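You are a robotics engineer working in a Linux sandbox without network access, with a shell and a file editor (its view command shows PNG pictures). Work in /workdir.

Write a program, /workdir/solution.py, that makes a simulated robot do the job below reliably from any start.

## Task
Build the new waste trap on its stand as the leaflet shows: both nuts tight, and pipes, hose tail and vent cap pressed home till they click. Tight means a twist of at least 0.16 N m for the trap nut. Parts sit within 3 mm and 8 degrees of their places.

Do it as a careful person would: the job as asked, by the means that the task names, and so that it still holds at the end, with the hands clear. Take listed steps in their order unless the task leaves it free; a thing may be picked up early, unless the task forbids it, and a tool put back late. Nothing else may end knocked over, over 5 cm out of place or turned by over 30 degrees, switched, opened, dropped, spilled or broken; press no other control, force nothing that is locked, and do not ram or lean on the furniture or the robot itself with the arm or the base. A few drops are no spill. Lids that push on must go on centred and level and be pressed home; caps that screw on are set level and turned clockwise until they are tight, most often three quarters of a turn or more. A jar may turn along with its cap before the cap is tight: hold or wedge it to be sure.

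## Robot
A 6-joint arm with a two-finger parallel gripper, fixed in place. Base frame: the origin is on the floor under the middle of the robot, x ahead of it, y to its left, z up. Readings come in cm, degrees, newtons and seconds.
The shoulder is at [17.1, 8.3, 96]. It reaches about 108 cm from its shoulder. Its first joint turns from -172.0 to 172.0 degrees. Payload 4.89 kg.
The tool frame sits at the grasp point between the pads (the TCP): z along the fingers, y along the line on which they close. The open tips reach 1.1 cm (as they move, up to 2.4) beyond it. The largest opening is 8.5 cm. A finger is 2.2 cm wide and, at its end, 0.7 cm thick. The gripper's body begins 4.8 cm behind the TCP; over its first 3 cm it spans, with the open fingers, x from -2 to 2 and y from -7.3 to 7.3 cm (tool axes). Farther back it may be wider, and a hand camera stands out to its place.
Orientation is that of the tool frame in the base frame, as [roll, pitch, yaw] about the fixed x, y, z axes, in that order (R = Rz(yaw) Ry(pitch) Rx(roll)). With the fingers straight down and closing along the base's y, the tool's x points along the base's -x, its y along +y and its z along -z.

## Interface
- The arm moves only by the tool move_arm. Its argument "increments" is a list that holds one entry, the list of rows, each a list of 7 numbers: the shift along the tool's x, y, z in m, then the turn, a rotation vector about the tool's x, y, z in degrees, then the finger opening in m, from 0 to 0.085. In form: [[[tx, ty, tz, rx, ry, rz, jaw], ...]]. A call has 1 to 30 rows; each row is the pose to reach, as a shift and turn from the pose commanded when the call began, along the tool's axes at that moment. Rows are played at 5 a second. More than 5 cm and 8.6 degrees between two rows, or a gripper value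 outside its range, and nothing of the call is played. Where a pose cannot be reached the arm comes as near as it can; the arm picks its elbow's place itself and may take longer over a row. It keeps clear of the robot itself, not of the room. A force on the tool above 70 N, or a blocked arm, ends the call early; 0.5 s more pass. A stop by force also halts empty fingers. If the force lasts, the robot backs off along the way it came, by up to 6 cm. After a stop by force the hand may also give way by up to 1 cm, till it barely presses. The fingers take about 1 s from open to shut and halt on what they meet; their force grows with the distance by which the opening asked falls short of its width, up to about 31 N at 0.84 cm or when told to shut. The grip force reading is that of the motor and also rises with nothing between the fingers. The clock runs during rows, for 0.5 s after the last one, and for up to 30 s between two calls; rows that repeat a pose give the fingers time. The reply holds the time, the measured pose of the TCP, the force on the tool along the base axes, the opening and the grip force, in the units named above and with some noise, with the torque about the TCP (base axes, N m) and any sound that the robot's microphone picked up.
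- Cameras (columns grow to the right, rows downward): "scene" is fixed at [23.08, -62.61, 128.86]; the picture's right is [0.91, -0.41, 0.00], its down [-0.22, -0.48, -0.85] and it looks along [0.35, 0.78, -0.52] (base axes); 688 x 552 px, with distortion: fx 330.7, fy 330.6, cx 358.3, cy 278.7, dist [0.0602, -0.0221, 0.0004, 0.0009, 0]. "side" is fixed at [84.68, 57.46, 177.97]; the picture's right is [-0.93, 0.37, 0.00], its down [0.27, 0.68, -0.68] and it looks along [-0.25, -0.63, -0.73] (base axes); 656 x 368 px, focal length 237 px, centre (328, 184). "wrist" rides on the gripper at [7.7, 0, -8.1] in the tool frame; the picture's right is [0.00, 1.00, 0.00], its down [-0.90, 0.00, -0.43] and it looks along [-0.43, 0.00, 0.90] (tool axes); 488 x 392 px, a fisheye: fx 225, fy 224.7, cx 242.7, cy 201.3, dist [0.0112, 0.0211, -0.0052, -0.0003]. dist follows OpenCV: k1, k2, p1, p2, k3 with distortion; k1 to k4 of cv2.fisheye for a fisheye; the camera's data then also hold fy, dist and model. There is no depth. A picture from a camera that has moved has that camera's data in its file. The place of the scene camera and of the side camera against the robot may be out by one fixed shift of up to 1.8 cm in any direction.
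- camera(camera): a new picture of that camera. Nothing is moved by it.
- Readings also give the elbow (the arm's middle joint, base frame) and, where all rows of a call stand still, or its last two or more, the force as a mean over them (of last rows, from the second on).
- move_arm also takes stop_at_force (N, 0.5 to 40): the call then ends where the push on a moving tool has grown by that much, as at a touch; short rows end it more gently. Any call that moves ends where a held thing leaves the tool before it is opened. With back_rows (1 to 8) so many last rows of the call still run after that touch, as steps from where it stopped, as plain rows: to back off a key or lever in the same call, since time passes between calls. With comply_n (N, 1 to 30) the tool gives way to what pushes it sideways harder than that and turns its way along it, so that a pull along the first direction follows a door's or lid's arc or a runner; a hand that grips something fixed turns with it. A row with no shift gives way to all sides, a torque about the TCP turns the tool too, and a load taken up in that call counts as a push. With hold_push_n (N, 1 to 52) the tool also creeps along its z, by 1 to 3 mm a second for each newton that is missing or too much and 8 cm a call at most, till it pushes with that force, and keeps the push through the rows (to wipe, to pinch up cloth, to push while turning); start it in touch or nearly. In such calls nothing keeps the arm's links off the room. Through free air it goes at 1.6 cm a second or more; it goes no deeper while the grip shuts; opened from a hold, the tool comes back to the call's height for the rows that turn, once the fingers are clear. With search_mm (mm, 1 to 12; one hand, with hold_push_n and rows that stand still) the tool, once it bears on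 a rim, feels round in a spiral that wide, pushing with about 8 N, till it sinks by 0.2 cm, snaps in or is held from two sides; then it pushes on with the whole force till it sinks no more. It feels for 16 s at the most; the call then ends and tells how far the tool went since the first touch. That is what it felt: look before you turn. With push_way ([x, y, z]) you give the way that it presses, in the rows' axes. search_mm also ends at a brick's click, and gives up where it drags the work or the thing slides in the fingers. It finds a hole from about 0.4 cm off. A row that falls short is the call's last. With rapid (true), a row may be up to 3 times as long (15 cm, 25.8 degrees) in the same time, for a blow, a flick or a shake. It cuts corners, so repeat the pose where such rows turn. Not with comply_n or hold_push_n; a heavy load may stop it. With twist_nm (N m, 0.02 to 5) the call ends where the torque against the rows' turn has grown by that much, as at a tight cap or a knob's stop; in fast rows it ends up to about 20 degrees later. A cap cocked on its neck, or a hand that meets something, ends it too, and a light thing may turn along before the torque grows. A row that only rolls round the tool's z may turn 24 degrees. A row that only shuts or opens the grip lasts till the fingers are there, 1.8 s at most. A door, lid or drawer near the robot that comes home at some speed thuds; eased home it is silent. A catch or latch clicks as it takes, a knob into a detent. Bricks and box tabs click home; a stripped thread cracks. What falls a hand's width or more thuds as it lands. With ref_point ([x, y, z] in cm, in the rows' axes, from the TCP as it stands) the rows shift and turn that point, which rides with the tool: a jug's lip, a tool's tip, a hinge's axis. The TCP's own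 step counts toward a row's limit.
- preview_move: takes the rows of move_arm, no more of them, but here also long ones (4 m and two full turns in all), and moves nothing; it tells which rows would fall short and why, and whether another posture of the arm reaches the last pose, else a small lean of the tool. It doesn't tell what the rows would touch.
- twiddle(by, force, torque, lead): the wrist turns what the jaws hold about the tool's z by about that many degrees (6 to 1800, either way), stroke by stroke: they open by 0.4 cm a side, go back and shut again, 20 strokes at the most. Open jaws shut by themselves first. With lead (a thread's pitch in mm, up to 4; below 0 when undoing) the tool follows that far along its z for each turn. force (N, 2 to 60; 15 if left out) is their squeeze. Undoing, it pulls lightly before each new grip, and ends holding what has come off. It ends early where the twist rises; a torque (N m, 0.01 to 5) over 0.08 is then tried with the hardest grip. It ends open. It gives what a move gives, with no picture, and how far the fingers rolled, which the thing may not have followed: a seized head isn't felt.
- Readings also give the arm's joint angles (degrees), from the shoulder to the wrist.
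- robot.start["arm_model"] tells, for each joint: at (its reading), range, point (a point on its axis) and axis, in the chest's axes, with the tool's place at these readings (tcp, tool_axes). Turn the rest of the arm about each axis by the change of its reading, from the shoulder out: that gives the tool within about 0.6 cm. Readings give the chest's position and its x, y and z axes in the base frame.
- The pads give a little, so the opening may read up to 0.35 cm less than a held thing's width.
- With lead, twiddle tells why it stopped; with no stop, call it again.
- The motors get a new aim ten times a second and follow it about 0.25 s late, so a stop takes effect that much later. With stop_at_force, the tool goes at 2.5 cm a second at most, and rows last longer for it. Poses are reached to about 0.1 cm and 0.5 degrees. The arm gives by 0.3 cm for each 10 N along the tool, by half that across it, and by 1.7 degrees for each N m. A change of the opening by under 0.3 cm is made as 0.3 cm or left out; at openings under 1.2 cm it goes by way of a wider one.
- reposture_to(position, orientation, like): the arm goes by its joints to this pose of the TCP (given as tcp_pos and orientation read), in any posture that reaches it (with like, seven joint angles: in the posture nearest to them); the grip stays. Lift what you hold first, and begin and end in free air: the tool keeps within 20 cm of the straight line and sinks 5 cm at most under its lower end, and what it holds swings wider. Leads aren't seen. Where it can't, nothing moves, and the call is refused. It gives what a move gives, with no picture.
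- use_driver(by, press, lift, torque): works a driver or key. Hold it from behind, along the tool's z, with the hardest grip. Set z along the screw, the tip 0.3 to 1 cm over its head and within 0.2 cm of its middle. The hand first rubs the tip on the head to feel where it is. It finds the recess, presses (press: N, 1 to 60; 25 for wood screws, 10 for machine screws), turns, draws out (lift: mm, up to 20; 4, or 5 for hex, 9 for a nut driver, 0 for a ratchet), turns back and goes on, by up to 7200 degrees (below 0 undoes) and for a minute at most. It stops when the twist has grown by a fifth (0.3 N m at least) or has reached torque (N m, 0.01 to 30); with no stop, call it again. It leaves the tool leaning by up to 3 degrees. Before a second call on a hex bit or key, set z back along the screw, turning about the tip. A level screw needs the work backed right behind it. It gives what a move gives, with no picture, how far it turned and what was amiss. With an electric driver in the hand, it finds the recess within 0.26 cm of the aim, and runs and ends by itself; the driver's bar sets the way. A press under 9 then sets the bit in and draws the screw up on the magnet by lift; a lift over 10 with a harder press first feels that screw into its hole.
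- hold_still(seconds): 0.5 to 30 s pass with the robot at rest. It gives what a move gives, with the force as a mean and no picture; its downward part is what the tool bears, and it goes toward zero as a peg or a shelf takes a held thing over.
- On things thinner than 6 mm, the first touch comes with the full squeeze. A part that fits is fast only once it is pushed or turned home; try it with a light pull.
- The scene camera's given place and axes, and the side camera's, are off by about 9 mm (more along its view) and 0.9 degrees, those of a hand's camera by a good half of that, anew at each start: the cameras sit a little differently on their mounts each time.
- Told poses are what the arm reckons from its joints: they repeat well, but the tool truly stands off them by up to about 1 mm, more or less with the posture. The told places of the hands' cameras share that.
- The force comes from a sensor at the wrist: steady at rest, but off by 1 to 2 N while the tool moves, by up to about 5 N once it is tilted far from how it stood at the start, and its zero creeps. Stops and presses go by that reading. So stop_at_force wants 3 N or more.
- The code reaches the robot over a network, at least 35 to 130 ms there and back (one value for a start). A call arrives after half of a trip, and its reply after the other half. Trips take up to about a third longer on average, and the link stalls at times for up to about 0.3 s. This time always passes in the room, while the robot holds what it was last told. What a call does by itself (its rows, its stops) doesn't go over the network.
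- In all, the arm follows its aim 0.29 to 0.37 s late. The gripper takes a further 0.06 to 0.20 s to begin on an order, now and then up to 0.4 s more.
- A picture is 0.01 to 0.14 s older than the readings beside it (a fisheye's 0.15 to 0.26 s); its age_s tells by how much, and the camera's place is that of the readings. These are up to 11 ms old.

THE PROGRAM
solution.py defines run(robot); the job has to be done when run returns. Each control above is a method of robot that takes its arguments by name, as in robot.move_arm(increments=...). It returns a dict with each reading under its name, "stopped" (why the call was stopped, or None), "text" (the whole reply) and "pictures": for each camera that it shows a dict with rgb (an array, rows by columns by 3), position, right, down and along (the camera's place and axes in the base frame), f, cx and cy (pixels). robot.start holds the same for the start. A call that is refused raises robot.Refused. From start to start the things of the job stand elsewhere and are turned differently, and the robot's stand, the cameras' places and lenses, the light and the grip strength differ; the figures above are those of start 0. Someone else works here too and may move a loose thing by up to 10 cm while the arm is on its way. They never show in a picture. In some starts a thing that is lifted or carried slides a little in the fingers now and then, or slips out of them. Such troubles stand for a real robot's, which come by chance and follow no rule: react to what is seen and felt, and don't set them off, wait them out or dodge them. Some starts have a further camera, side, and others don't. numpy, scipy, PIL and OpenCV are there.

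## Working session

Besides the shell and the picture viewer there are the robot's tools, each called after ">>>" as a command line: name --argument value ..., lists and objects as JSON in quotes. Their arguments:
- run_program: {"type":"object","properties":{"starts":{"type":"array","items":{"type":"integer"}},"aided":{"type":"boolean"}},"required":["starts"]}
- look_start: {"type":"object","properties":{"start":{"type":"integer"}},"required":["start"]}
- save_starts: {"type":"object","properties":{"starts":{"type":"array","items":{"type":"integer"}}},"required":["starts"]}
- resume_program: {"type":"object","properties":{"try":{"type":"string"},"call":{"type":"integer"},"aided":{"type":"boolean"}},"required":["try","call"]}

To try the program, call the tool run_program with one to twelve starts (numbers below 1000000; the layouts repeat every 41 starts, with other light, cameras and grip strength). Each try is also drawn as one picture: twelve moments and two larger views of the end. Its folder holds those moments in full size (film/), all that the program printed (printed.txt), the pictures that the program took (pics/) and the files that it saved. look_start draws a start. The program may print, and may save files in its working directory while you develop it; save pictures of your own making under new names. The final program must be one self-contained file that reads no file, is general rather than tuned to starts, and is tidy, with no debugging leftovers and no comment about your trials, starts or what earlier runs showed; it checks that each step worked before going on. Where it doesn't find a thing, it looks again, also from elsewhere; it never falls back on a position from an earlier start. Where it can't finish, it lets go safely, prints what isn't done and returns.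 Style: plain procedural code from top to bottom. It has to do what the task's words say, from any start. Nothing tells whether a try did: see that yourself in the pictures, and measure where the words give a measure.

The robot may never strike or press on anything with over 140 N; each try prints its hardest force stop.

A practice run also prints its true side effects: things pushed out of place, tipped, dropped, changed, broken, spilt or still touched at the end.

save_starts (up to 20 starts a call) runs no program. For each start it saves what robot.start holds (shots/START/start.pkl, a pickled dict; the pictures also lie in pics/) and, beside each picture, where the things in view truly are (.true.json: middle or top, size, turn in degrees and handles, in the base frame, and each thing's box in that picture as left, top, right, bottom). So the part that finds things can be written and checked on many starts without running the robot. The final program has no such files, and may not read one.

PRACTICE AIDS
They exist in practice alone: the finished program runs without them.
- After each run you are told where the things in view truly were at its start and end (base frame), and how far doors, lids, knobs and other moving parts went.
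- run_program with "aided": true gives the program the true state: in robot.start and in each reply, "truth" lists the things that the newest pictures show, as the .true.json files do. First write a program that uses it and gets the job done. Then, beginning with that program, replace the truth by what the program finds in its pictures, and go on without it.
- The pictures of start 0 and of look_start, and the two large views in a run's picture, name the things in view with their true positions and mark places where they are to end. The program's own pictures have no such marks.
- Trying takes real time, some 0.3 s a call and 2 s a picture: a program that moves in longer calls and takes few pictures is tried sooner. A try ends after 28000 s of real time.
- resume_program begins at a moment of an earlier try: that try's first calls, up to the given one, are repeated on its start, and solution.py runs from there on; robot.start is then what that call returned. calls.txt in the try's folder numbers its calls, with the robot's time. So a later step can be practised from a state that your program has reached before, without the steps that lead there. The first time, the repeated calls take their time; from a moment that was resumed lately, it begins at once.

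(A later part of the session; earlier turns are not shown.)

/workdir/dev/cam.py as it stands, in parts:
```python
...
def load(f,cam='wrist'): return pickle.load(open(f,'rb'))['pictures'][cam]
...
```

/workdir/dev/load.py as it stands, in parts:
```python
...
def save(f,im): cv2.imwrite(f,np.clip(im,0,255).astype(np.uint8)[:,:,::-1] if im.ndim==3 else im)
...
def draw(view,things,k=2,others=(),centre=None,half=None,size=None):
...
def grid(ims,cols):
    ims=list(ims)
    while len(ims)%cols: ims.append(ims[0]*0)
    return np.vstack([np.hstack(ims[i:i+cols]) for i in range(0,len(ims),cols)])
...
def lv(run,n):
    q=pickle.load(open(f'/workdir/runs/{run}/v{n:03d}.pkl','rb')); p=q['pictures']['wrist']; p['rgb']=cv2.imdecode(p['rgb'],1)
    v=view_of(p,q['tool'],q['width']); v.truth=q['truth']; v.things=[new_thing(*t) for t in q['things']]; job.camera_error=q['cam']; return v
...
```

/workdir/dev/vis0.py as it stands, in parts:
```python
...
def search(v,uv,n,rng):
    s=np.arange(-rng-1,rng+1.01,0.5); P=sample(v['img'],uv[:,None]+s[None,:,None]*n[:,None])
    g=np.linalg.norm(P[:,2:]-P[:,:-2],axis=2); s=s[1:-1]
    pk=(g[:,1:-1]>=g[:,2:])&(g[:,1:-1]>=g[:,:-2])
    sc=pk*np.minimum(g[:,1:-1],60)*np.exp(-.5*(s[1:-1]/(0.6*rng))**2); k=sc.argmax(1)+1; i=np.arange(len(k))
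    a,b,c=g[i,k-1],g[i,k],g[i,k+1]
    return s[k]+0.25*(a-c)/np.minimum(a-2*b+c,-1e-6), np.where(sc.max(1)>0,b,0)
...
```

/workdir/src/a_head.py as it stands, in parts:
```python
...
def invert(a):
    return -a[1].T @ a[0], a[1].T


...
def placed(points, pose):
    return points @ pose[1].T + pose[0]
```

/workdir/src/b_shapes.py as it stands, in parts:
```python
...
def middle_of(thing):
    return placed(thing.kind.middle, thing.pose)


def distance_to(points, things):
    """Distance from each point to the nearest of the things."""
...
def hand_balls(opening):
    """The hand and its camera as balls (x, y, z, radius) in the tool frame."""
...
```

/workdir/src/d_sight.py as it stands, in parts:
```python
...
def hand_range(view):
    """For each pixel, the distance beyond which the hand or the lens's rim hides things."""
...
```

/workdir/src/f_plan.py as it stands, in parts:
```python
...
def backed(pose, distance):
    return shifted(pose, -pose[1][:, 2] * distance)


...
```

View /workdir/runs/018_start0/film.png

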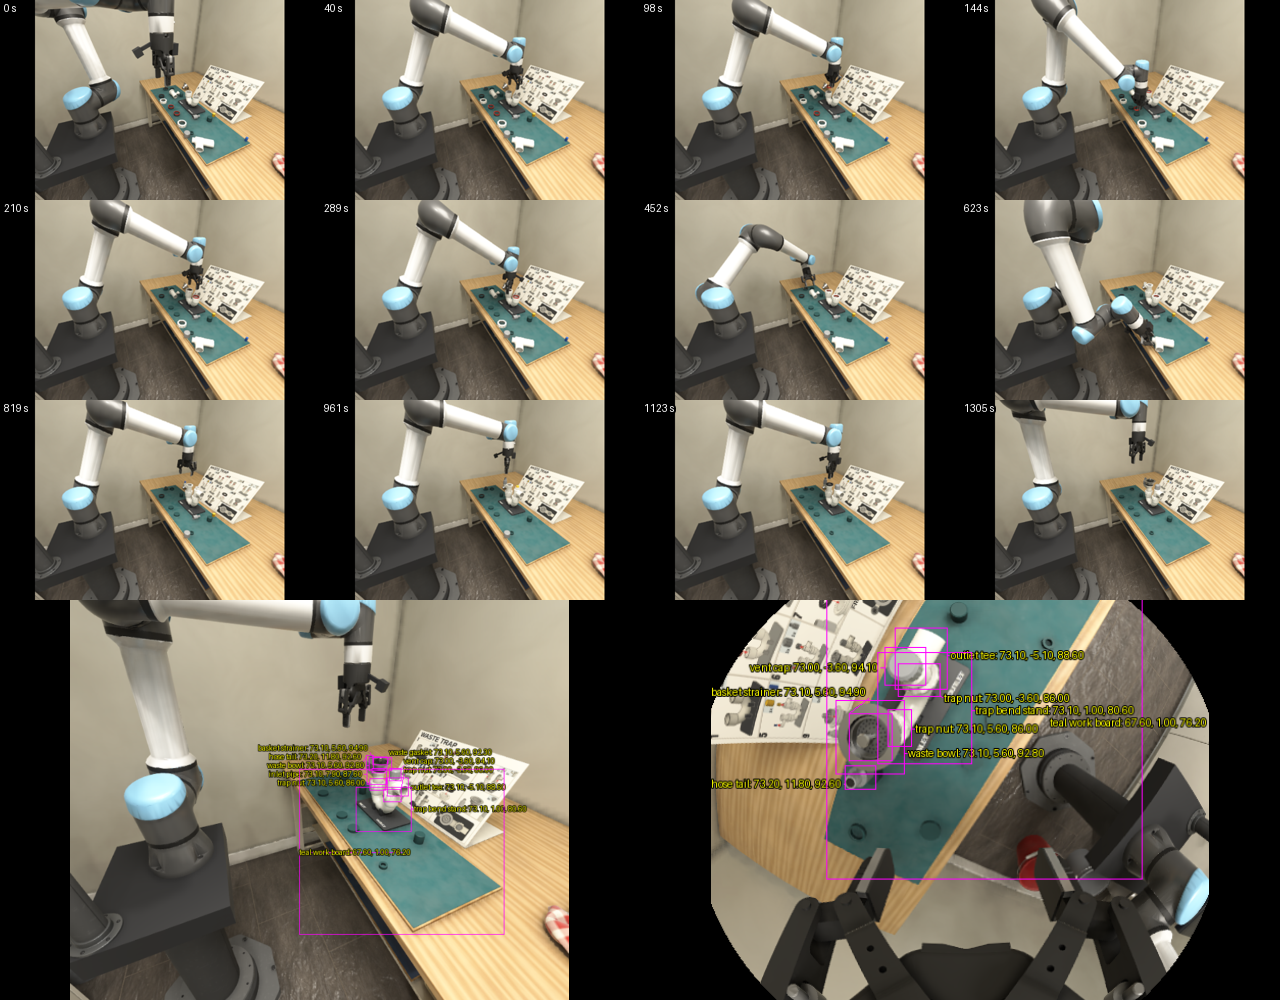

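```bash
cd /workdir; cat > dev/tr.py <<'E'
import sys,re
# tr.py run [context] : troubles with context
run=sys.argv[1]; n=int(sys.argv[2]) if len(sys.argv)>2 else 4
L=open(f'/workdir/runs/{run}/log.txt').read().split('\n')
def sh(l):
    l=re.sub(r' +',' ',l); l=l.replace('stopped in row','row').replace('the force on the tool changed by as much as was asked; the commanded pose now lies on the r','FORCE').replace('the commanded pose is now the measured one','').replace('the tool went since the first touch:','went')
    return re.sub(r'(?<![\d])0\.','.',l)[:170]
L2=[]
for l in L:
    if not L2 or l!=L2[-1]: L2.append(l)
L=L2
if len(sys.argv)>3:
    a,b=int(sys.argv[2]),int(sys.argv[3])
    for l in L:
        if l and a<=int(l.split()[0])<=b and not (len(sys.argv)>4 and re.search(sys.argv[4],l)): print(sh(l))
else:
    last=-1
    for i,l in enumerate(L):
        if 'TROUBLE' in l:
            for j in range(max(last+1,i-n),i+1): print(sh(L[j]))
            print(); last=i
E
python3 dev/tr.py 018_start2 5; echo ==========; python3 dev/tr.py 018_start4 4
```

```text
 167 v34 before grasp .76 118
 167 v34 final nut [63.77 11.49 75.99] tilt .4 sh .76 n 357 m 71 ERR [ .07 -.01 -.11] tilt 0 yaw 17.0
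 173 v34 grip nut 5.72 5.64
 175 v35 held [ .04 -.02 -.07] [-.03 .21 . ] sh .72 n 84 ERR [ .1 -.09 -.07] tilt 0 yaw 17.0
 178 v35 > row 7: the held thing left the tool;  [78.14 .66 93.16] [-1.5 .1 . ]
 178 v35 TROUBLE the nut slipped out of the fingers

 580 v72 yaw error .54
 588 v72 > row 10: FORCE [78.27 .67 94.34] [-.3 -.7 1.3]
 588 v72 touch [-.03 -.1 -.48]
 592 v72 > None heard: snap [78.24 .66 94.25] [-4.7 -2. 26.1]
 593 v72 > row 4: the held thing left the tool;  [78.3 .83 95.88] [-1.4 -.5 -1.3]
 593 v72 TROUBLE the hand did not get where it should (row 4: the held thing left the tool; )

 645 v83 before grasp .74 150
 645 v83 final outlet tee [ 63.12 -17.71 77.05] tilt 89.4 sh .80 n 427 m 52 ERR [ .12 -.01 -.05] tilt 90 yaw 115.0
 651 v83 grip outlet tee 2.80 2.72
 654 v84 held [. .03 .02] [-.07 -.51 -.63] sh .78 n 120 ERR [ .11 .12 -.11] tilt 90 yaw 116.0
 658 v84 > row 11: the held thing left the tool;  heard: thud [ 73.44 -11.97 97.44] [-.8 -1.5 -1.9]
 658 v84 TROUBLE the outlet tee slipped out of the fingers

 697 v91 before grasp .83 128
 697 v91 final outlet tee [65.86 -9.18 77.76] tilt 90.1 sh .87 n 412 m 67 ERR [ .06 .02 -.04] tilt 91 yaw 5.0
 702 v91 grip outlet tee 2.80 2.72
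 704 v92 held [ .01 -.01 .04] [-.5 -.39 .06] sh .76 n 124 ERR [ .05 -.03 -.07] tilt 90 yaw 5.0
 706 v92 > row 2: the held thing left the tool;  heard: thud [63.74 -2.81 92.02] [-.1 -1.8 -2.8]
 706 v92 TROUBLE the outlet tee slipped out of the fingers

 862 v112 off [ .08 -.04 .02] .28
 862 v112 yaw error -.22
 869 v112 > row 7: FORCEo [78.26 -8.57 94.94] [-.7 -.4 1.3]
 869 v112 touch [-.01 . -.05]
 872 v112 > None heard: snap [78.29 -8.58 94.71] [-4.5 .9 15.2]
 874 v112 TROUBLE the hand did not get where it should (None)

 1059 v144 inspect hose tail [78.32 6.86 92.6 ] tilt .4 sh .93 n 101 m 37 ERR [ .12 -.04 -.1 ] tilt 0 yaw -64.0
 1059 v144 off [-.01 -.01 -.09] .40
 1066 v144 > row 10: FORCE [78.24 6.86 97.65] [-1.2 .4 1. ]
 1066 v144 touch [-.06 .02 -.37]
 1069 v144 > None heard: snap [78.22 6.83 97.5 ] [-4.4 .3 27.1]
 1071 v144 TROUBLE the hand did not get where it should (None)

 1201 v168 inspect vent cap [78.2 -8.57 94.07] tilt .5 sh .84 n 118 m 17 ERR [ .1 .03 -.13] tilt 0 yaw -132.0
 1201 v168 off [-.02 .03 -.02] .50
 1208 v168 > row 10: FORCE [78.2 -8.61 98.16] [-.3 -.4 .5]
 1208 v168 touch [ .01 -.03 -.39]
 1209 v168 > None heard: snap [78.19 -8.6 98.03] [-2.3 .1 19.5]
 1211 v168 TROUBLE the hand did not get where it should (None)

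 1250 v175 before grasp .85 85
 1250 v175 final gasket [63.21 19.52 76.38] tilt .0 sh .79 n 261 m 55 ERR [ .11 .02 -.12] tilt 0 yaw -90.0
 1256 v175 grip gasket 1.33 1.28
 1258 v176 held [-.11 -.01 -.07] [ .85 -1.18 .01] sh .97 n 55 ERR [ .09 -.02 -.1 ] tilt 1 yaw -88.0
 1261 v176 > row 5: the held thing left the tool;  heard: thud [ 74.43 5.71 103.92] [.2 .1 1.1]
 1261 v176 TROUBLE the gasket slipped out of the fingers

 1386 v196 > row 6: FORCEo [78.48 .86 97.76] [-.5 -.3 .8]
 1386 v196 short [ .01 -.06 2.17] [-.5 -.3 .8]
 1387 v196 short [ .05 -.07 2.13] [-.1 -.3 4.2]
 1404 v196 > row 3: it sank and bears again, or is held from two sides; the commanded pose is now the measured o went [.11, -.04, -.97] [78.61 .84 96.76] [. .2 1.6]
 1404 v196 short [ .16 -.06 1.17] [. .2 1.6]
 1406 v196 TROUBLE the bowl does not go into its place

 1474 v203 grip bowl 8.00 7.84
 1476 v204 held [ .06 -.01 -.05] [ .56 -.3 .56] sh .95 n 83 ERR [ .04 -.06 -.13] tilt 59 yaw 174.0
 1482 v205 held [-.12 -.01 -.06] [.26 2.25 .31] sh .85 n 78 ERR [ .1 .03 -.09] tilt 4 yaw -177.0
 1482 v205 aim [-.09 -.06 . ] [ .03 -.02 6.06]
 1482 v205 built .36 204.00 [78.27 -4.02 86. ] .00
 1482 v205 TROUBLE the stand has been moved

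 1522 v209 plan .66 lean 0/0 (8.00 8.50) tcp [-. -. 5.06] cam el 46
 1526 v210 before grasp .94 109
 1526 v210 final bowl [ 70.66 -21.98 77.33] tilt .2 sh .94 n 324 m 138 ERR [ .06 .02 -.07] tilt 0 yaw -166.0
 1532 v210 grip bowl 8.00 7.92
 1533 v210 > row 7: the held thing left the tool;  [ 70.59 -22.02 84.12] [.2 .4 . ]
 1533 v210 TROUBLE the hand did not get where it should (row 7: the held thing left the tool; )

 1535 v210 TROUBLE the bowl slipped out of the fingers

 1592 v220 built .66 341.00 [78.27 -4.01 86. ] .00
 1599 v220 short [ .09 .04 -.29] [-.7 -.6 -.7]
 1609 v222 built .63 630.00 [78.26 -3.96 86. ] -.04
 1609 v222 inspect bowl [78.24 .63 92.12] tilt 1.4 sh .83 n 219 m 105 ERR [ .04 .03 -.08] tilt 0 yaw -167.0
 1609 v222 off [-.02 -.18 -.73] 1.39
 1609 v222 TROUBLE the bowl does not sit in its place

 1645 v230 built .41 227.00 [78.27 -3.98 86. ] -.11
 1653 v230 short [ .09 -.03 -.3 ] [ . -.6 .3]
 1662 v232 built .57 567.00 [78.24 -3.93 86. ] .03
 1662 v232 inspect bowl [78.22 .62 92.1 ] tilt .3 sh .92 n 219 m 107 ERR [ .12 .02 -.1 ] tilt 0 yaw -165.0
 1662 v232 off [-.05 -.26 -.76] .31
 1662 v232 TROUBLE the bowl does not sit in its place

 1698 v240 built .67 247.00 [78.26 -3.99 86. ] -.08
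 1706 v240 short [-.03 -.07 -.3 ] [-.5 -1.3 .1]
 1715 v242 built .53 523.00 [78.23 -3.96 86. ] -.12
 1715 v242 inspect bowl [78.24 .64 92.06] tilt 1.2 sh .87 n 224 m 109 ERR [ .14 .04 -.14] tilt 0 yaw -167.0
 1715 v242 off [ .07 -.23 -.79] 1.21
 1715 v242 TROUBLE the bowl does not sit in its place

==========
 503 v64 yaw error .74
 511 v64 > row 10: FORCE [68.31 10.93 94.32] [-.4 -.2 .5]
 511 v64 touch [-.01 .01 -.43]
 513 v64 > None heard: snap [68.36 10.87 94.12] [-1.9 -3.4 17.5]
 515 v64 TROUBLE the hand did not get where it should (None)

 587 v77 plan 2.71 lean 0/90 (2.80 4.30) tcp [-.01 .74 10.5 ] cam el 44
 596 v78 before grasp .85 110
 596 v78 final outlet tee [ 62.69 -10.26 76.99] tilt 89.7 sh .83 n 406 m 60 ERR [ .09 .04 -.11] tilt 90 yaw 129.0
 599 v78 > row 7: FORCEo [67.68 -8.21 79.38] [-.5 .5 -.6]
 599 v78 TROUBLE the fingers met something on their way in

 625 v82 plan 2.77 lean 0/90 (2.80 4.30) tcp [-.03 1.64 10.5 ] cam el 44
 629 v83 before grasp .83 112
 629 v83 final outlet tee [ 62.69 -10.25 77. ] tilt 89.8 sh .84 n 408 m 57 ERR [ .09 .05 -.1 ] tilt 90 yaw 129.0
 633 v83 > row 10: FORCE [67.76 -8.19 79.31] [-.4 .3 -.3]
 633 v83 TROUBLE the fingers met something on their way in

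 671 v89 held [-. . .] [-3.61 -.72 .7 ] sh .59 n 48 ERR [ .04 .04 -.18] tilt 90 yaw 129.0
 678 v90 held [.25 .22 .53] [ .58 16.62 -3.8 ] sh .65 n 58 ERR [.01 .75 .32] tilt 1 yaw -172.0
 678 v90 aim [-.04 .03 . ] [.11 2.03 8.19]
 678 v90 built .14 90.00 [68.1 6.15 85.91] -.11
 678 v90 TROUBLE the stand has been moved

 793 v104 > row 8: FORCEo [68.12 1.53 94.75] [-.5 .5 .8]
 793 v104 touch [-.03 -.01 -.18]
 796 v104 > None heard: snap [68.12 1.48 94.52] [-5.5 1.8 26.2]
 798 v104 > row 4: the held thing left the tool;  [68.13 1.56 96.15] [-1. .5 -.9]
 798 v104 TROUBLE the hand did not get where it should (row 4: the held thing left the tool; )

 1000 v137 off [ .01 .03 -.07] .14
 1006 v137 > row 9: FORCEo [68.16 16.81 97.59] [-.4 .4 1.1]
 1006 v137 touch [-.02 -.01 -.33]
 1010 v137 > None heard: snap [68.18 16.82 97.47] [-5. . 27.4]
 1012 v137 TROUBLE the hand did not get where it should (None)
```

```bash
cd /workdir; python3 dev/tr.py 018_start2 1256 1410 'aim|built|before'; echo; python3 dev/tr.py 018_start2 175 260 'aim|built|before'
```

```text
 1256 v175 grip gasket 1.33 1.28
 1258 v176 held [-.11 -.01 -.07] [ .85 -1.18 .01] sh .97 n 55 ERR [ .09 -.02 -.1 ] tilt 1 yaw -88.0
 1261 v176 > row 5: the held thing left the tool;  heard: thud [ 74.43 5.71 103.92] [.2 .1 1.1]
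 1261 v176 TROUBLE the gasket slipped out of the fingers
 1287 v180 review gasket [ 75.47 4.16 101.47] tilt .2 sh .27 n 175 m -0 ERR [ 4.07 -5.24 25.97] tilt 0 yaw -89.0
 1287 v180 refound gasket [71.51 9.4 75.38] tilt .0 sh .80 n 207 m 43 ERR [ .11 -. -.12] tilt 0 yaw -89.0
 1296 v182 review gasket [71.48 9.44 75.38] tilt .0 sh .93 n 167 m 68 ERR [ .08 .04 -.12] tilt 0 yaw -89.0
 1296 v182 plan 1.43 lean 0/0 (1.33 2.83) tcp [-1.23 1.5 2.85] cam el 46
 1300 v183 final gasket [71.48 9.45 75.38] tilt .0 sh .91 n 253 m 66 ERR [ .08 .05 -.12] tilt 0 yaw -89.0
 1306 v183 grip gasket 1.33 1.28
 1308 v184 held [-.09 .02 -.08] [ 1.06 -.35 . ] sh .92 n 55 ERR [ .03 . -.09] tilt 1 yaw -86.0
 1313 v185 held [.04 .01 .08] [-2.53 .41 -.01] sh .97 n 54 ERR [-.01 -.02 -.1 ] tilt 3 yaw -87.0
 1316 v186 held [-.03 .02 .01] [-.11 -.23 .01] sh .95 n 55 ERR [ .04 .07 -.09] tilt 1 yaw -87.0
 1319 v186 > row 7: FORCEo [76.94 2.19 94.63] [-.2 -.3 1.3]
 1319 v186 short [ .03 .05 -.02] [-.2 -.3 1.3]
 1331 v188 inspect gasket [78.28 .64 92.26] tilt .4 sh .95 n 177 m 51 ERR [ .08 .04 -.04] tilt 0 yaw -86.0
 1331 v188 off [ .05 -.04 .02] .43
 1331 v188 ===== bowl call 676 real 2585
 1343 v190 review bowl [85.21 30.92 77.33] tilt .0 sh .91 n 217 m 122 ERR [ .11 .02 -.07] tilt 0 yaw -160.0
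 1343 v190 plan .66 lean 0/0 (8.00 8.50) tcp [. . 5.06] cam el 46
 1347 v191 final bowl [85.21 30.93 77.33] tilt .0 sh .91 n 327 m 127 ERR [ .11 .03 -.07] tilt 0 yaw -160.0
 1353 v191 grip bowl 8.00 7.92
 1355 v192 held [ .02 -.04 .02] [ .1 .36 -. ] sh .94 n 97 ERR [-. -.02 -.09] tilt 0 yaw -161.0
 1361 v193 held [ .02 .02 -.02] [-. -.19 -. ] sh .85 n 96 ERR [ .01 .04 -.06] tilt 0 yaw -161.0
 1363 v194 held [ .02 -.03 -.05] [.07 .08 . ] sh .88 n 96 ERR [ .02 -.02 -.09] tilt 0 yaw -160.0
 1366 v194 > row 7: FORCEo [78.38 .92 97.74] [-.1 .2 .6]
 1366 v194 short [-.04 .01 2.13] [-.1 .2 .6]
 1368 v194 short [-.05 .01 2.13] [-.9 .3 4.2]
 1370 v195 held [-.01 .03 . ] [ .28 .03 -. ] sh .87 n 97 ERR [-. -.05 -.09] tilt 0 yaw -160.0
 1374 v195 > row 8: FORCEo [78.41 .82 97.68] [ .7 -.3 .6]
 1374 v195 short [-.05 -.12 2.06] [ .7 -.3 .6]
 1375 v195 short [-.04 -.08 2.05] [ .2 -1.2 4.2]
 1380 v195 > row 3: it sank and bears again, or is held from two sides; the commanded pose is now the measured o went [-.01, .28, -.67] heard: pop [78.41 1.14 97.01] [ .7
 1380 v195 short [-.03 .21 1.39] [ .7 -1. 2.2]
 1382 v196 held [-.04 -.04 -.02] [ .47 -1.78 -.01] sh .80 n 95 ERR [ .02 -.02 -.01] tilt 2 yaw -161.0
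 1386 v196 > row 6: FORCEo [78.48 .86 97.76] [-.5 -.3 .8]
 1386 v196 short [ .01 -.06 2.17] [-.5 -.3 .8]
 1387 v196 short [ .05 -.07 2.13] [-.1 -.3 4.2]
 1404 v196 > row 3: it sank and bears again, or is held from two sides; the commanded pose is now the measured o went [.11, -.04, -.97] [78.61 .84 96.76] [. .2 1.6]
 1404 v196 short [ .16 -.06 1.17] [. .2 1.6]
 1406 v196 TROUBLE the bowl does not go into its place
 1408 v196 aside .01 [ 70.73 -37.96 75.03] .00

 175 v35 held [ .04 -.02 -.07] [-.03 .21 . ] sh .72 n 84 ERR [ .1 -.09 -.07] tilt 0 yaw 17.0
 178 v35 > row 7: the held thing left the tool;  [78.14 .66 93.16] [-1.5 .1 . ]
 178 v35 TROUBLE the nut slipped out of the fingers
 200 v39 review nut [78.29 .24 91.52] tilt .2 sh .25 n 234 m -0 ERR [ 7.79 -4.76 14.72] tilt 165 yaw 117.0
 200 v39 refound nut [70.68 4.92 76.86] tilt 166.3 sh .88 n 299 m 100 ERR [ .18 -.08 .06] tilt 165 yaw 117.0
 211 v41 review nut [70.61 4.91 76.82] tilt 165.6 sh .76 n 278 m 49 ERR [ .11 -.09 .02] tilt 165 yaw 117.0
 211 v41 plan None
 211 v41 plan aside 9.79 lean 43/45 (5.72 7.22) tcp [-.05 .62 -.78] cam el -1
 245 v42 final nut [70.61 4.94 76.8 ] tilt 165.6 sh .77 n 357 m 42 ERR [ .11 -.06 -. ] tilt 165 yaw 117.0
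 251 v42 grip nut 5.72 5.72
 253 v43 held [ .02 -.02 .07] [-.37 .87 .37] sh .91 n 86 ERR [ .05 .02 -.07] tilt 165 yaw 117.0
 253 v43 aside 6.02 [ 72.73 -26.97 77.88] 90.00
```

```bash
cd /workdir; grep -n "held thing left\|thud" runs/018_start2/calls.txt | head -5; sed -n 1,12p runs/018_start2/calls.txt | cut -c1-200; ls runs/018_start2 | grep -v '^v[0-9]'; grep ===== runs/018_start*/log.txt | awk '{print $1,$2,$(NF-4),$(NF-2),$NF}' | cut -d_ -f2- | paste - - - - - - - - - - - - - | cut -c1-600
```

```text
1 2.1 s move_arm
2 2.2 s camera
3 6.3 s move_arm
4 6.4 s camera
5 10.1 s move_arm
6 10.2 s camera
7 12.7 s move_arm
8 12.8 s camera
9 16.1 s move_arm
10 16.2 s camera
11 19.1 s move_arm
12 19.2 s camera
calls.txt
film
film.png
log.txt
pics
printed.txt
solution.py
state1.pkl
state10.pkl
state11.pkl
state12.pkl
state2.pkl
state3.pkl
state4.pkl
state5.pkl
state6.pkl
state7.pkl
state8.pkl
state9.pkl
start0/log.txt: 56 seal 31 97	start0/log.txt: 116 seal 57 170	start0/log.txt: 165 nut 84 257	start0/log.txt: 325 nut 170 720	start0/log.txt: 440 pipe 227 1057	start0/log.txt: 603 tee 301 1469	start0/log.txt: 773 valve 388 1752	start0/log.txt: 824 float 415 1824	start0/log.txt: 877 tail 446 1929	start0/log.txt: 1000 cap 504 2189	start0/log.txt: 1082 gasket 549 2306	start0/log.txt: 1130 bowl 576 2378	start0/log.txt: 1254 strainer 641 2574
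start1/log.txt: 56 seal 31 107	start1/log.txt: 128 seal 58 192	start1/log.txt: 172 nut 84 285	start1/log.txt: 311 nut 148 725	start1/log.txt: 431 pipe 205 1064	start1/log.txt: 636 tee 299 1569	start1/log.txt: 804 valve 375 1878	start1/log.txt: 854 float 403 1986	start1/log.txt: 905 tail 429 2080	start1/log.txt: 995 cap 478 2209	start1/log.txt: 1077 gasket 521 2328	start1/log.txt: 1126 bowl 548 2402	start1/log.txt: 1178 strainer 575 2481
start2/log.txt: 55 seal 31 93	start2/log.txt: 112 seal 57 164	start2/log.txt: 156 nut 83 232	start2/log.txt: 389 nut 190 855	start2/log.txt: 503 pipe 247 1174	start2/log.txt: 633 tee 306 1459	start2/log.txt: 912 valve 450 1939	start2/log.txt: 960 float 476 2044	start2/log.txt: 1006 tail 502 2127	start2/log.txt: 1090 cap 548 2248	start2/log.txt: 1236 gasket 623 2440	start2/log.txt: 1331 bowl 676 2585	start4/log.txt: 55 seal 31 91
start4/log.txt: 113 seal 57 164	start4/log.txt: 163 nut 84 245	start4/log.txt: 279 nut 141 614	start4/log.txt: 393 pipe 198 941	start4/log.txt: 578 tee 291 1351	start4/log.txt: 837 valve 428 1794	start4/log.txt: 885 float 454 1879	start4/log.txt: 937 tail 481 1987	start4/log.txt: 1034 cap 533 2160	start4/log.txt: 1082 gasket 559 2230	start4/log.txt: 1126 bowl 586 2295	start4/log.txt: 1174 strainer 613 2371	
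```

```bash
cd /workdir; cat > dev/ins.py <<'E'
import sys,re,glob
for f in sorted(sum((glob.glob(f'/workdir/runs/{a}*/log.txt') for a in sys.argv[1:]),[])):
    print(f.split('/')[-2]); cur=''; prev=None
    for l in open(f):
        if '=====' in l:
            if cur: print(cur)
            cur='  '+l.split('=====')[1].split('call')[0].strip()+':'; prev=None
        m=re.search(r'short \[(.*?)\]',l)
        if m and m.group(1)!=prev: prev=m.group(1); cur+=' %.2f'%float(prev.split()[2])
        if ' aim ' in l: cur+=' a'
        if 'first touch' in l: cur+=' S'
        if 'pop' in l: cur+=' POP'
        if 'TROUBLE' in l: cur+=' T'
        m=re.search(r'plan .* lean (\S+)',l)
        if m: cur+=' ('+m.group(1)+')'
    print(cur)
E
python3 dev/ins.py 018
```

```text
018_start0
  inlet seal: (0/0) a a 0.08
  outlet seal: (0/0) a a 0.11
  inlet nut: (0/0) a a 0.33 T (5/0) a a 0.01
  outlet nut: (0/0) a a 0.02
  inlet pipe: (40/45) a a 3.06 2.48 a 3.03 2.40 S 0.06 T
  outlet tee: (33/60) a a 0.24 T
  check valve: (0/0) a a -0.09
  vent float: (0/0) a a 1.14 0.06
  hose tail: (1/90) a a 0.93 0.52 a 0.93 0.56 S 0.05 T
  vent cap: (0/0) a a -0.11 T
  gasket: (0/0) a a 0.01
  bowl: (1/60) a T (0/0) a a 1.91 0.82 a 1.94 1.40 S -0.11
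  strainer: (0/0) a a 0.00
018_start1
  inlet seal: (0/0) a a 0.29 0.06
  outlet seal: (0/0) a a 0.10
  inlet nut: (4/15) a a 0.44 0.42 a 0.42 0.41 S 0.08
  outlet nut: (7/15) a a 0.05
  inlet pipe: (40/45) a a 3.47 2.84 a 3.56 2.88 S 0.11 T
  outlet tee: (46/45) a a 3.26 2.31 a 3.25 2.68 S -0.09 T
  check valve: (0/0) a a -0.10
  vent float: (0/0) a a 0.12
  hose tail: (29/60) a a 0.89 0.11 T
  vent cap: (0/0) a a -0.06 T
  gasket: (0/0) a a 0.01
  bowl: (0/0) a a -0.05
  strainer: (0/0) a a 0.05
018_start2
  inlet seal: (0/0) a a 0.08
  outlet seal: (0/0) a a 0.04
  inlet nut: (0/0) T (43/45) (30/60) a a 0.05
  outlet nut: (6/15) a a 0.13
  inlet pipe: (0/0) a a 0.24 T
  outlet tee: (33/60) T (45/45) T (33/60) a a 3.14 2.70 a 0.35 T
  check valve: (0/0) a a -0.07
  vent float: (1/0) a a 0.01
  hose tail: (31/60) a a 0.82 0.42 T
  vent cap: (15/90) a a 0.13 T
  gasket: (0/0) T (0/0) a a -0.02
  bowl: (0/0) a a 2.13 2.13 a 2.06 2.05 S POP 1.39 a 2.17 2.13 S 1.17 T (15/45) a T (0/0) T T (0/0) a a -0.29 T (0/0) a a -0.30 T (0/0) a a -0.30 T
018_start4
  inlet seal: (0/0) a a 0.11
  outlet seal: (0/0) a a 0.04
  inlet nut: (0/0) a a 0.01
  outlet nut: (6/15) a a 0.19
  inlet pipe: (25/60) a a 3.08 2.86 a 3.13 3.10 S 0.15 T POP
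  outlet tee: (0/90) T (0/90) T (0/90) a T (39/45) a a 3.09 3.07 a 0.20 T
  check valve: (2/0) a a 0.04
  vent float: (0/0) a a 0.01
  hose tail: (31/60) a a POP 0.93 0.52 a 1.05 1.02 S 0.07 T
  vent cap: (0/0) a a -0.12
  gasket: (0/0) a a 0.12
  bowl: (0/0) a a 1.08 -0.05
  strainer: (0/0) a a 0.06
```

```bash
cd /workdir; cat > /tmp/v.py <<'E'
exec(open('/workdir/dev/load.py').read())
ims=[]
for run,n in [('018_start0',159),('018_start2',205),('018_start4',90),('018_start4',78)]:
    v=lv(run,n); ims.append(cv2.resize(draw(v,[t for t in v.things if t.name not in('board','leaflet')],2),None,fx=.75,fy=.75,interpolation=cv2.INTER_AREA))
save('/tmp/a.png',grid(ims,2))
E
python3 /tmp/v.py; python3 dev/tr.py 018_start4 578 700 'aim|built'
```

```text
 578 v75 inspect inlet pipe [68.13 13.02 87.44] tilt .3 sh .92 n 278 m 77 ERR [ .03 .02 -.16] tilt 0 yaw -90.0
 578 v75 off [-.01 -.08 .01] .32
 578 v75 ===== outlet tee call 291 real 1351
 587 v77 review outlet tee [ 62.69 -10.26 77. ] tilt 89.9 sh .84 n 291 m 63 ERR [ .09 .04 -.1 ] tilt 90 yaw 129.0
 587 v77 plan 2.71 lean 0/90 (2.80 4.30) tcp [-.01 .74 10.5 ] cam el 44
 596 v78 before grasp .85 110
 596 v78 final outlet tee [ 62.69 -10.26 76.99] tilt 89.7 sh .83 n 406 m 60 ERR [ .09 .04 -.11] tilt 90 yaw 129.0
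 599 v78 > row 7: FORCEo [67.68 -8.21 79.38] [-.5 .5 -.6]
 599 v78 TROUBLE the fingers met something on their way in
 625 v82 review outlet tee [ 62.69 -10.26 77. ] tilt 90.0 sh .84 n 291 m 57 ERR [ .09 .04 -.1 ] tilt 90 yaw 129.0
 625 v82 plan 2.77 lean 0/90 (2.80 4.30) tcp [-.03 1.64 10.5 ] cam el 44
 629 v83 before grasp .83 112
 629 v83 final outlet tee [ 62.69 -10.25 77. ] tilt 89.8 sh .84 n 408 m 57 ERR [ .09 .05 -.1 ] tilt 90 yaw 129.0
 633 v83 > row 10: FORCE [67.76 -8.19 79.31] [-.4 .3 -.3]
 633 v83 TROUBLE the fingers met something on their way in
 659 v87 review outlet tee [ 62.68 -10.26 76.97] tilt 90.0 sh .84 n 292 m 62 ERR [ .08 .04 -.13] tilt 90 yaw 129.0
 659 v87 plan 2.76 lean 0/90 (2.80 4.30) tcp [-.03 1.64 10.5 ] cam el 44
 663 v88 before grasp .86 112
 663 v88 final outlet tee [ 62.68 -10.26 76.96] tilt 89.6 sh .84 n 410 m 64 ERR [ .08 .04 -.14] tilt 90 yaw 129.0
 669 v88 grip outlet tee 2.80 2.80
 671 v89 held [-. . .] [-3.61 -.72 .7 ] sh .59 n 48 ERR [ .04 .04 -.18] tilt 90 yaw 129.0
 678 v90 held [.25 .22 .53] [ .58 16.62 -3.8 ] sh .65 n 58 ERR [.01 .75 .32] tilt 1 yaw -172.0
 678 v90 TROUBLE the stand has been moved
 681 v90 aside .02 [ 66.18 -26.03 74.94] .00
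 688 v90 > row 9: FORCEo [ 66.3 -26.73 86.15] [-3. 1.8 -1.1]
```

View /tmp/a.png

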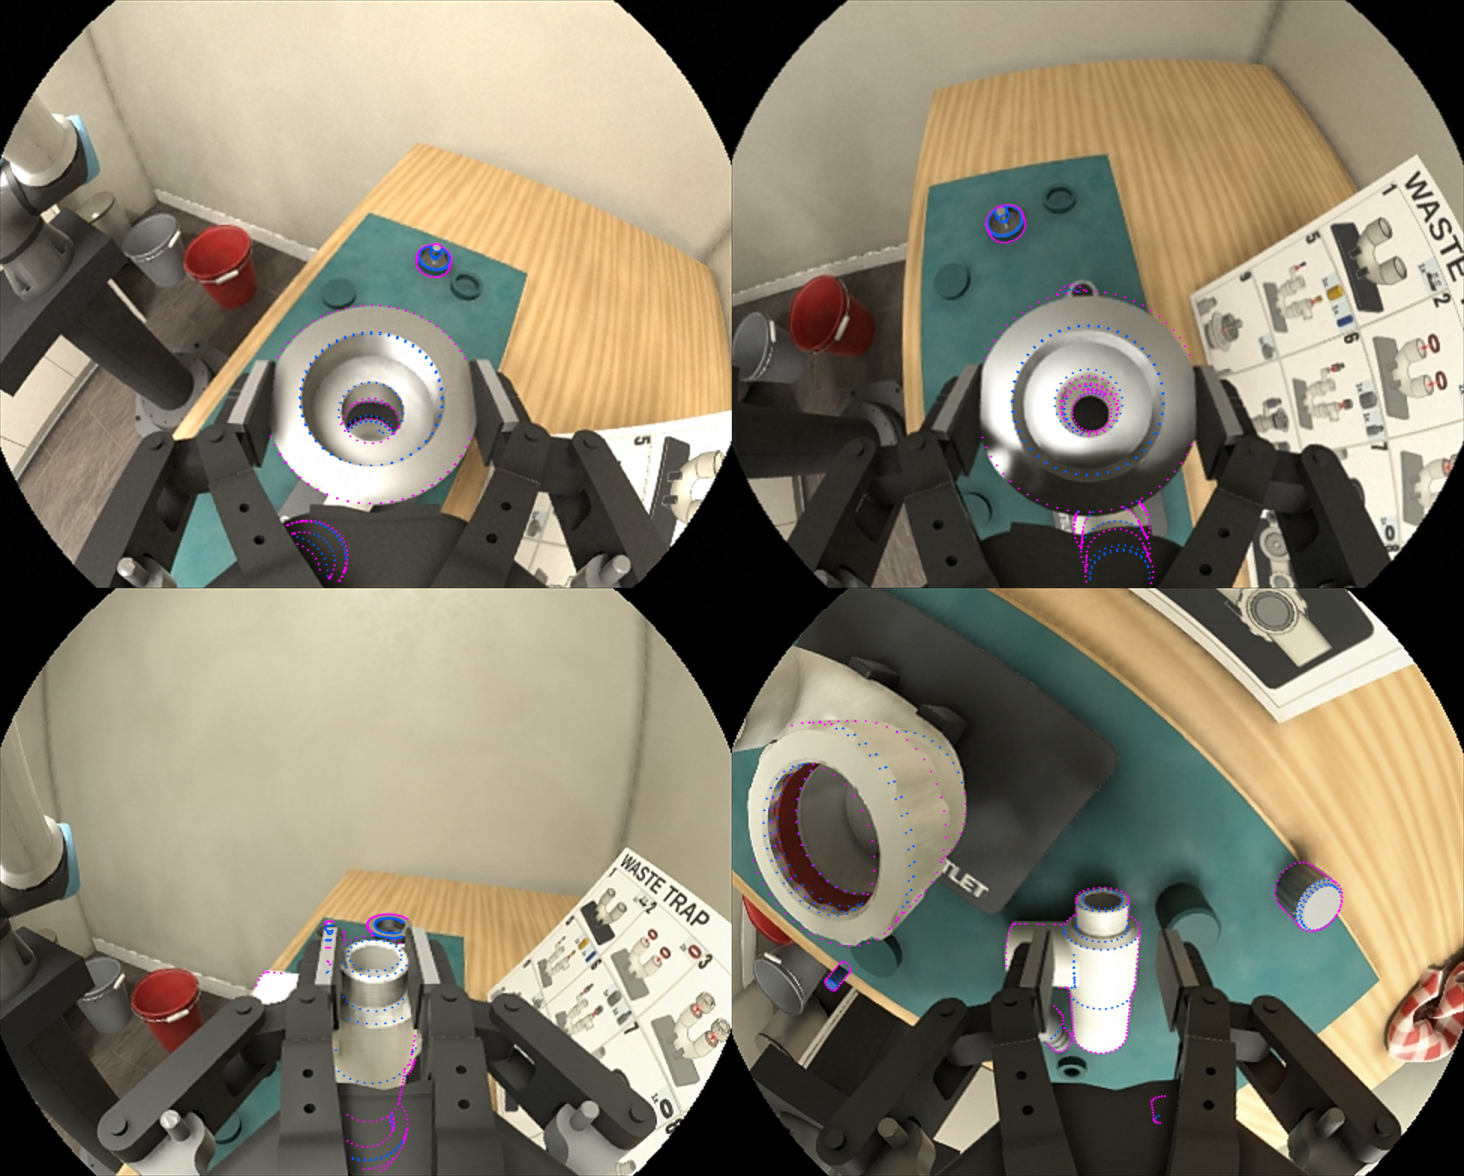

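```bash
cd /workdir; grep -n -B3 -A1 pop runs/018_start4/log.txt | cut -c1-200; cat > /tmp/v.py <<'E'
exec(open('/workdir/dev/load.py').read())
v=lv('018_start4',78); 
hb=hand_balls(4.3)
for p in ([67.68,-8.21,79.38],[67.76,-8.19,79.31]):
    pose=(np.array(p),v.tool[1]); P=placed(hb[:,:3],pose)
    for t in v.things:
        d=distance_to(P,[t])-hb[:,3]
        if d.min()<2: print(t.name,d.min().round(2),hb[d.argmin()])
    print(backed(v.tool,-6)[0],v.tool[1])
nut=[t for t in v.things if t.name=='nut']
for n in nut: print(placed(middle_of(n),invert(pose)))
E
python3 /tmp/v.py
```

```text
161-  542 v69   off [-0.03 -0.08 -0.04] 0.37
162-  542 v69 yaw error 1.40
163-  549 v69 grip inlet pipe 5.20 5.15
164:  551 v69     > None heard: pop [68.08 10.73 92.23] [0.1 0.3 0.4]
165-  553 v69     > None heard: snap [68.08 10.73 92.23] [0.  0.8 0.5]
--
292-  965 v134   held [-0.03 -0.02 -0.01] [-0.24 -1.26 -0.39] sh 0.85 n 36 ERR [ 0.02  0.05 -0.2 ] tilt 1 yaw 68.0
293-  965 v134   aim [ 0.02 -0.01  0.  ] [0.04 0.02 3.04]
294-  965 v134 built 0.77 214.00 [68.13  6.1  85.91] -0.00
295:  971 v134     > stopped in row 17: the force on the tool changed by as much as was asked; the commanded pose now lies on the r heard: pop [68.5  18.24 93.77] [-1.   0.2  2.3]
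296-  971 v134   short [0.01 0.02 0.93] [-1.   0.2  2.3]
board 0.31 [-1.1   3.    1.48  0.  ]
stand 1.67 [ 1.1  -2.9   2.23  0.  ]
outlet tee 0.56 [-1.1  -2.15  2.23  0.  ]
[67.69 -8.17 77.78] [[ 0.77  0.63  0.  ]
 [ 0.63 -0.77 -0.  ]
 [ 0.    0.   -1.  ]]
board 0.3 [-1.1   3.    1.48  0.  ]
stand 1.6 [ 1.1  -2.9   2.23  0.  ]
outlet tee 0.63 [-1.1  -2.15  2.23  0.  ]
[67.69 -8.17 77.78] [[ 0.77  0.63  0.  ]
 [ 0.63 -0.77 -0.  ]
 [ 0.    0.   -1.  ]]
[ 12.25 -14.39  -6.54]
[ 6.43 -7.27 -6.52]
```

```bash
cd /workdir; python3 dev/tr.py 018_start4 950 1034 'built|before'; cat > /tmp/v.py <<'E'
exec(open('/workdir/dev/load.py').read())
ims=[]
for run,n in [('018_start4',78),('018_start4',76),('018_start4',77),('018_start0',62),('018_start0',63),('018_start1',62)]:
    v=lv(run,n); b=v.things[0]
    fx=SimpleNamespace(name='fx',kind=b.kind,pose=b.pose)
    c=placed(np.array([7,-19 if 'start4' in run else 17,2]),b.pose)
    ims.append(draw(v,[fx],centre=c,half=5,size=400))
save('/tmp/a.png',grid(ims,3))
E
python3 /tmp/v.py
```

```text
 955 v131 grip hose tail 2.86 2.88
 957 v132 held [-.09 .02 -.09] [-.44 2.96 -.69] sh .77 n 30 ERR [.01 .07 .01] tilt 90 yaw -24.0
 963 v133 held [ .01 -.02 .02] [ .25 -1.79 .43] sh .87 n 34 ERR [ .08 .04 -.08] tilt 2 yaw 68.0
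 963 v133 aim [ .02 -.02 . ] [.05 .09 6.05]
 965 v134 held [-.03 -.02 -.01] [-.24 -1.26 -.39] sh .85 n 36 ERR [ .02 .05 -.2 ] tilt 1 yaw 68.0
 965 v134 aim [ .02 -.01 . ] [.04 .02 3.04]
 971 v134 > row 17: FORCE heard: pop [68.5 18.24 93.77] [-1. .2 2.3]
 971 v134 short [.01 .02 .93] [-1. .2 2.3]
 973 v134 > None heard: snap [68.5 18.25 93.36] [-.7 .4 2.7]
 973 v134 short [.01 .03 .52] [-.7 .4 2.7]
 975 v135 held [.03 .01 .02] [.02 .08 .02] sh .83 n 35 ERR [ .1 -.01 -.14] tilt 0 yaw 68.0
 975 v135 aim [-. -.09 . ] [.01 .09 2.79]
 980 v135 > row 16: FORCE [68.49 18.18 93.88] [-.4 .1 2.9]
 980 v135 short [-.03 .01 1.05] [-.4 .1 2.9]
 982 v135 short [-. .05 1.02] [-.6 2.4 7.6]
 985 v135 > row 3: it sank and bears again, or is held from two sides; the commanded pose is now the measured o went [.04, .07, -.95] [68.56 18.32 92.87] [-1.8 .1 4.7]
 985 v135 short [.01 .11 .07] [-1.8 .1 4.7]
 1000 v137 inspect hose tail [68.18 16.82 92.5 ] tilt .1 sh .98 n 102 m 42 ERR [-.02 .02 -.3 ] tilt 0 yaw 67.0
 1000 v137 off [ .01 .03 -.07] .14
 1006 v137 > row 9: FORCEo [68.16 16.81 97.59] [-.4 .4 1.1]
 1006 v137 touch [-.02 -.01 -.33]
 1010 v137 > None heard: snap [68.18 16.82 97.47] [-5. . 27.4]
 1012 v137 TROUBLE the hand did not get where it should (None)
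 1034 v141 inspect hose tail [68.16 16.82 92.39] tilt .4 sh .90 n 104 m 37 ERR [ .06 .02 -.21] tilt 0 yaw 67.0
 1034 v141 off [-.03 .06 -.18] .37
 1034 v141 ===== vent cap call 533 real 2160
```

View /tmp/a.png

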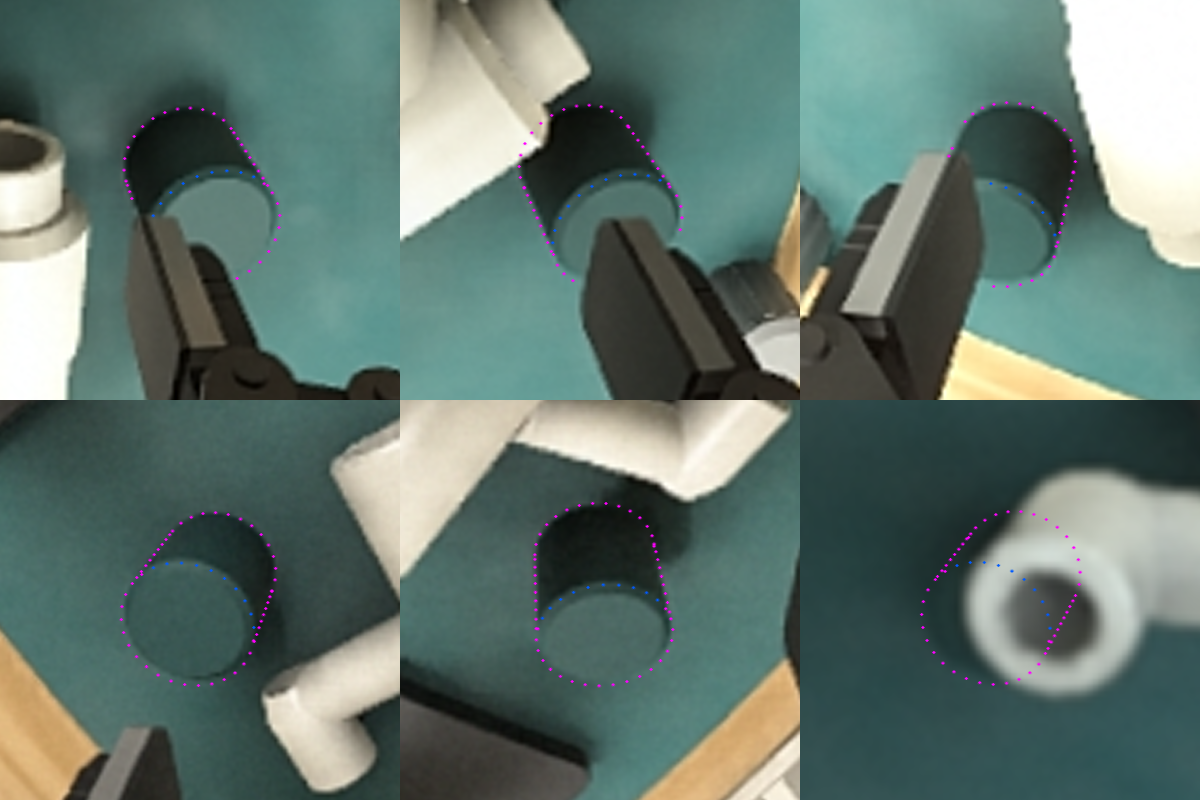

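```bash
cd /workdir; cat > /tmp/v.py <<'E'
exec(open('/workdir/dev/load.py').read())
ims=[]
for run,n in [('018_start4',76),('018_start4',78),('018_start0',110),('018_start0',159)]:
    v=lv(run,n); m=(hand_range(v)<100).astype(np.uint8)
    k=2.2; im=cv2.resize(np.clip((v.rgb/255)**.6*255,0,255).astype(np.uint8),None,fx=k,fy=k,interpolation=cv2.INTER_CUBIC); m=cv2.resize(m,None,fx=k,fy=k,interpolation=cv2.INTER_NEAREST)
    cs,_=cv2.findContours(m,cv2.RETR_LIST,cv2.CHAIN_APPROX_NONE); cv2.drawContours(im,cs,-1,(255,0,255),1)
    ims.append(im[440:,130:-130])
save('/tmp/a.png',grid(ims,2))
E
python3 /tmp/v.py
```

```text
(no output)
```

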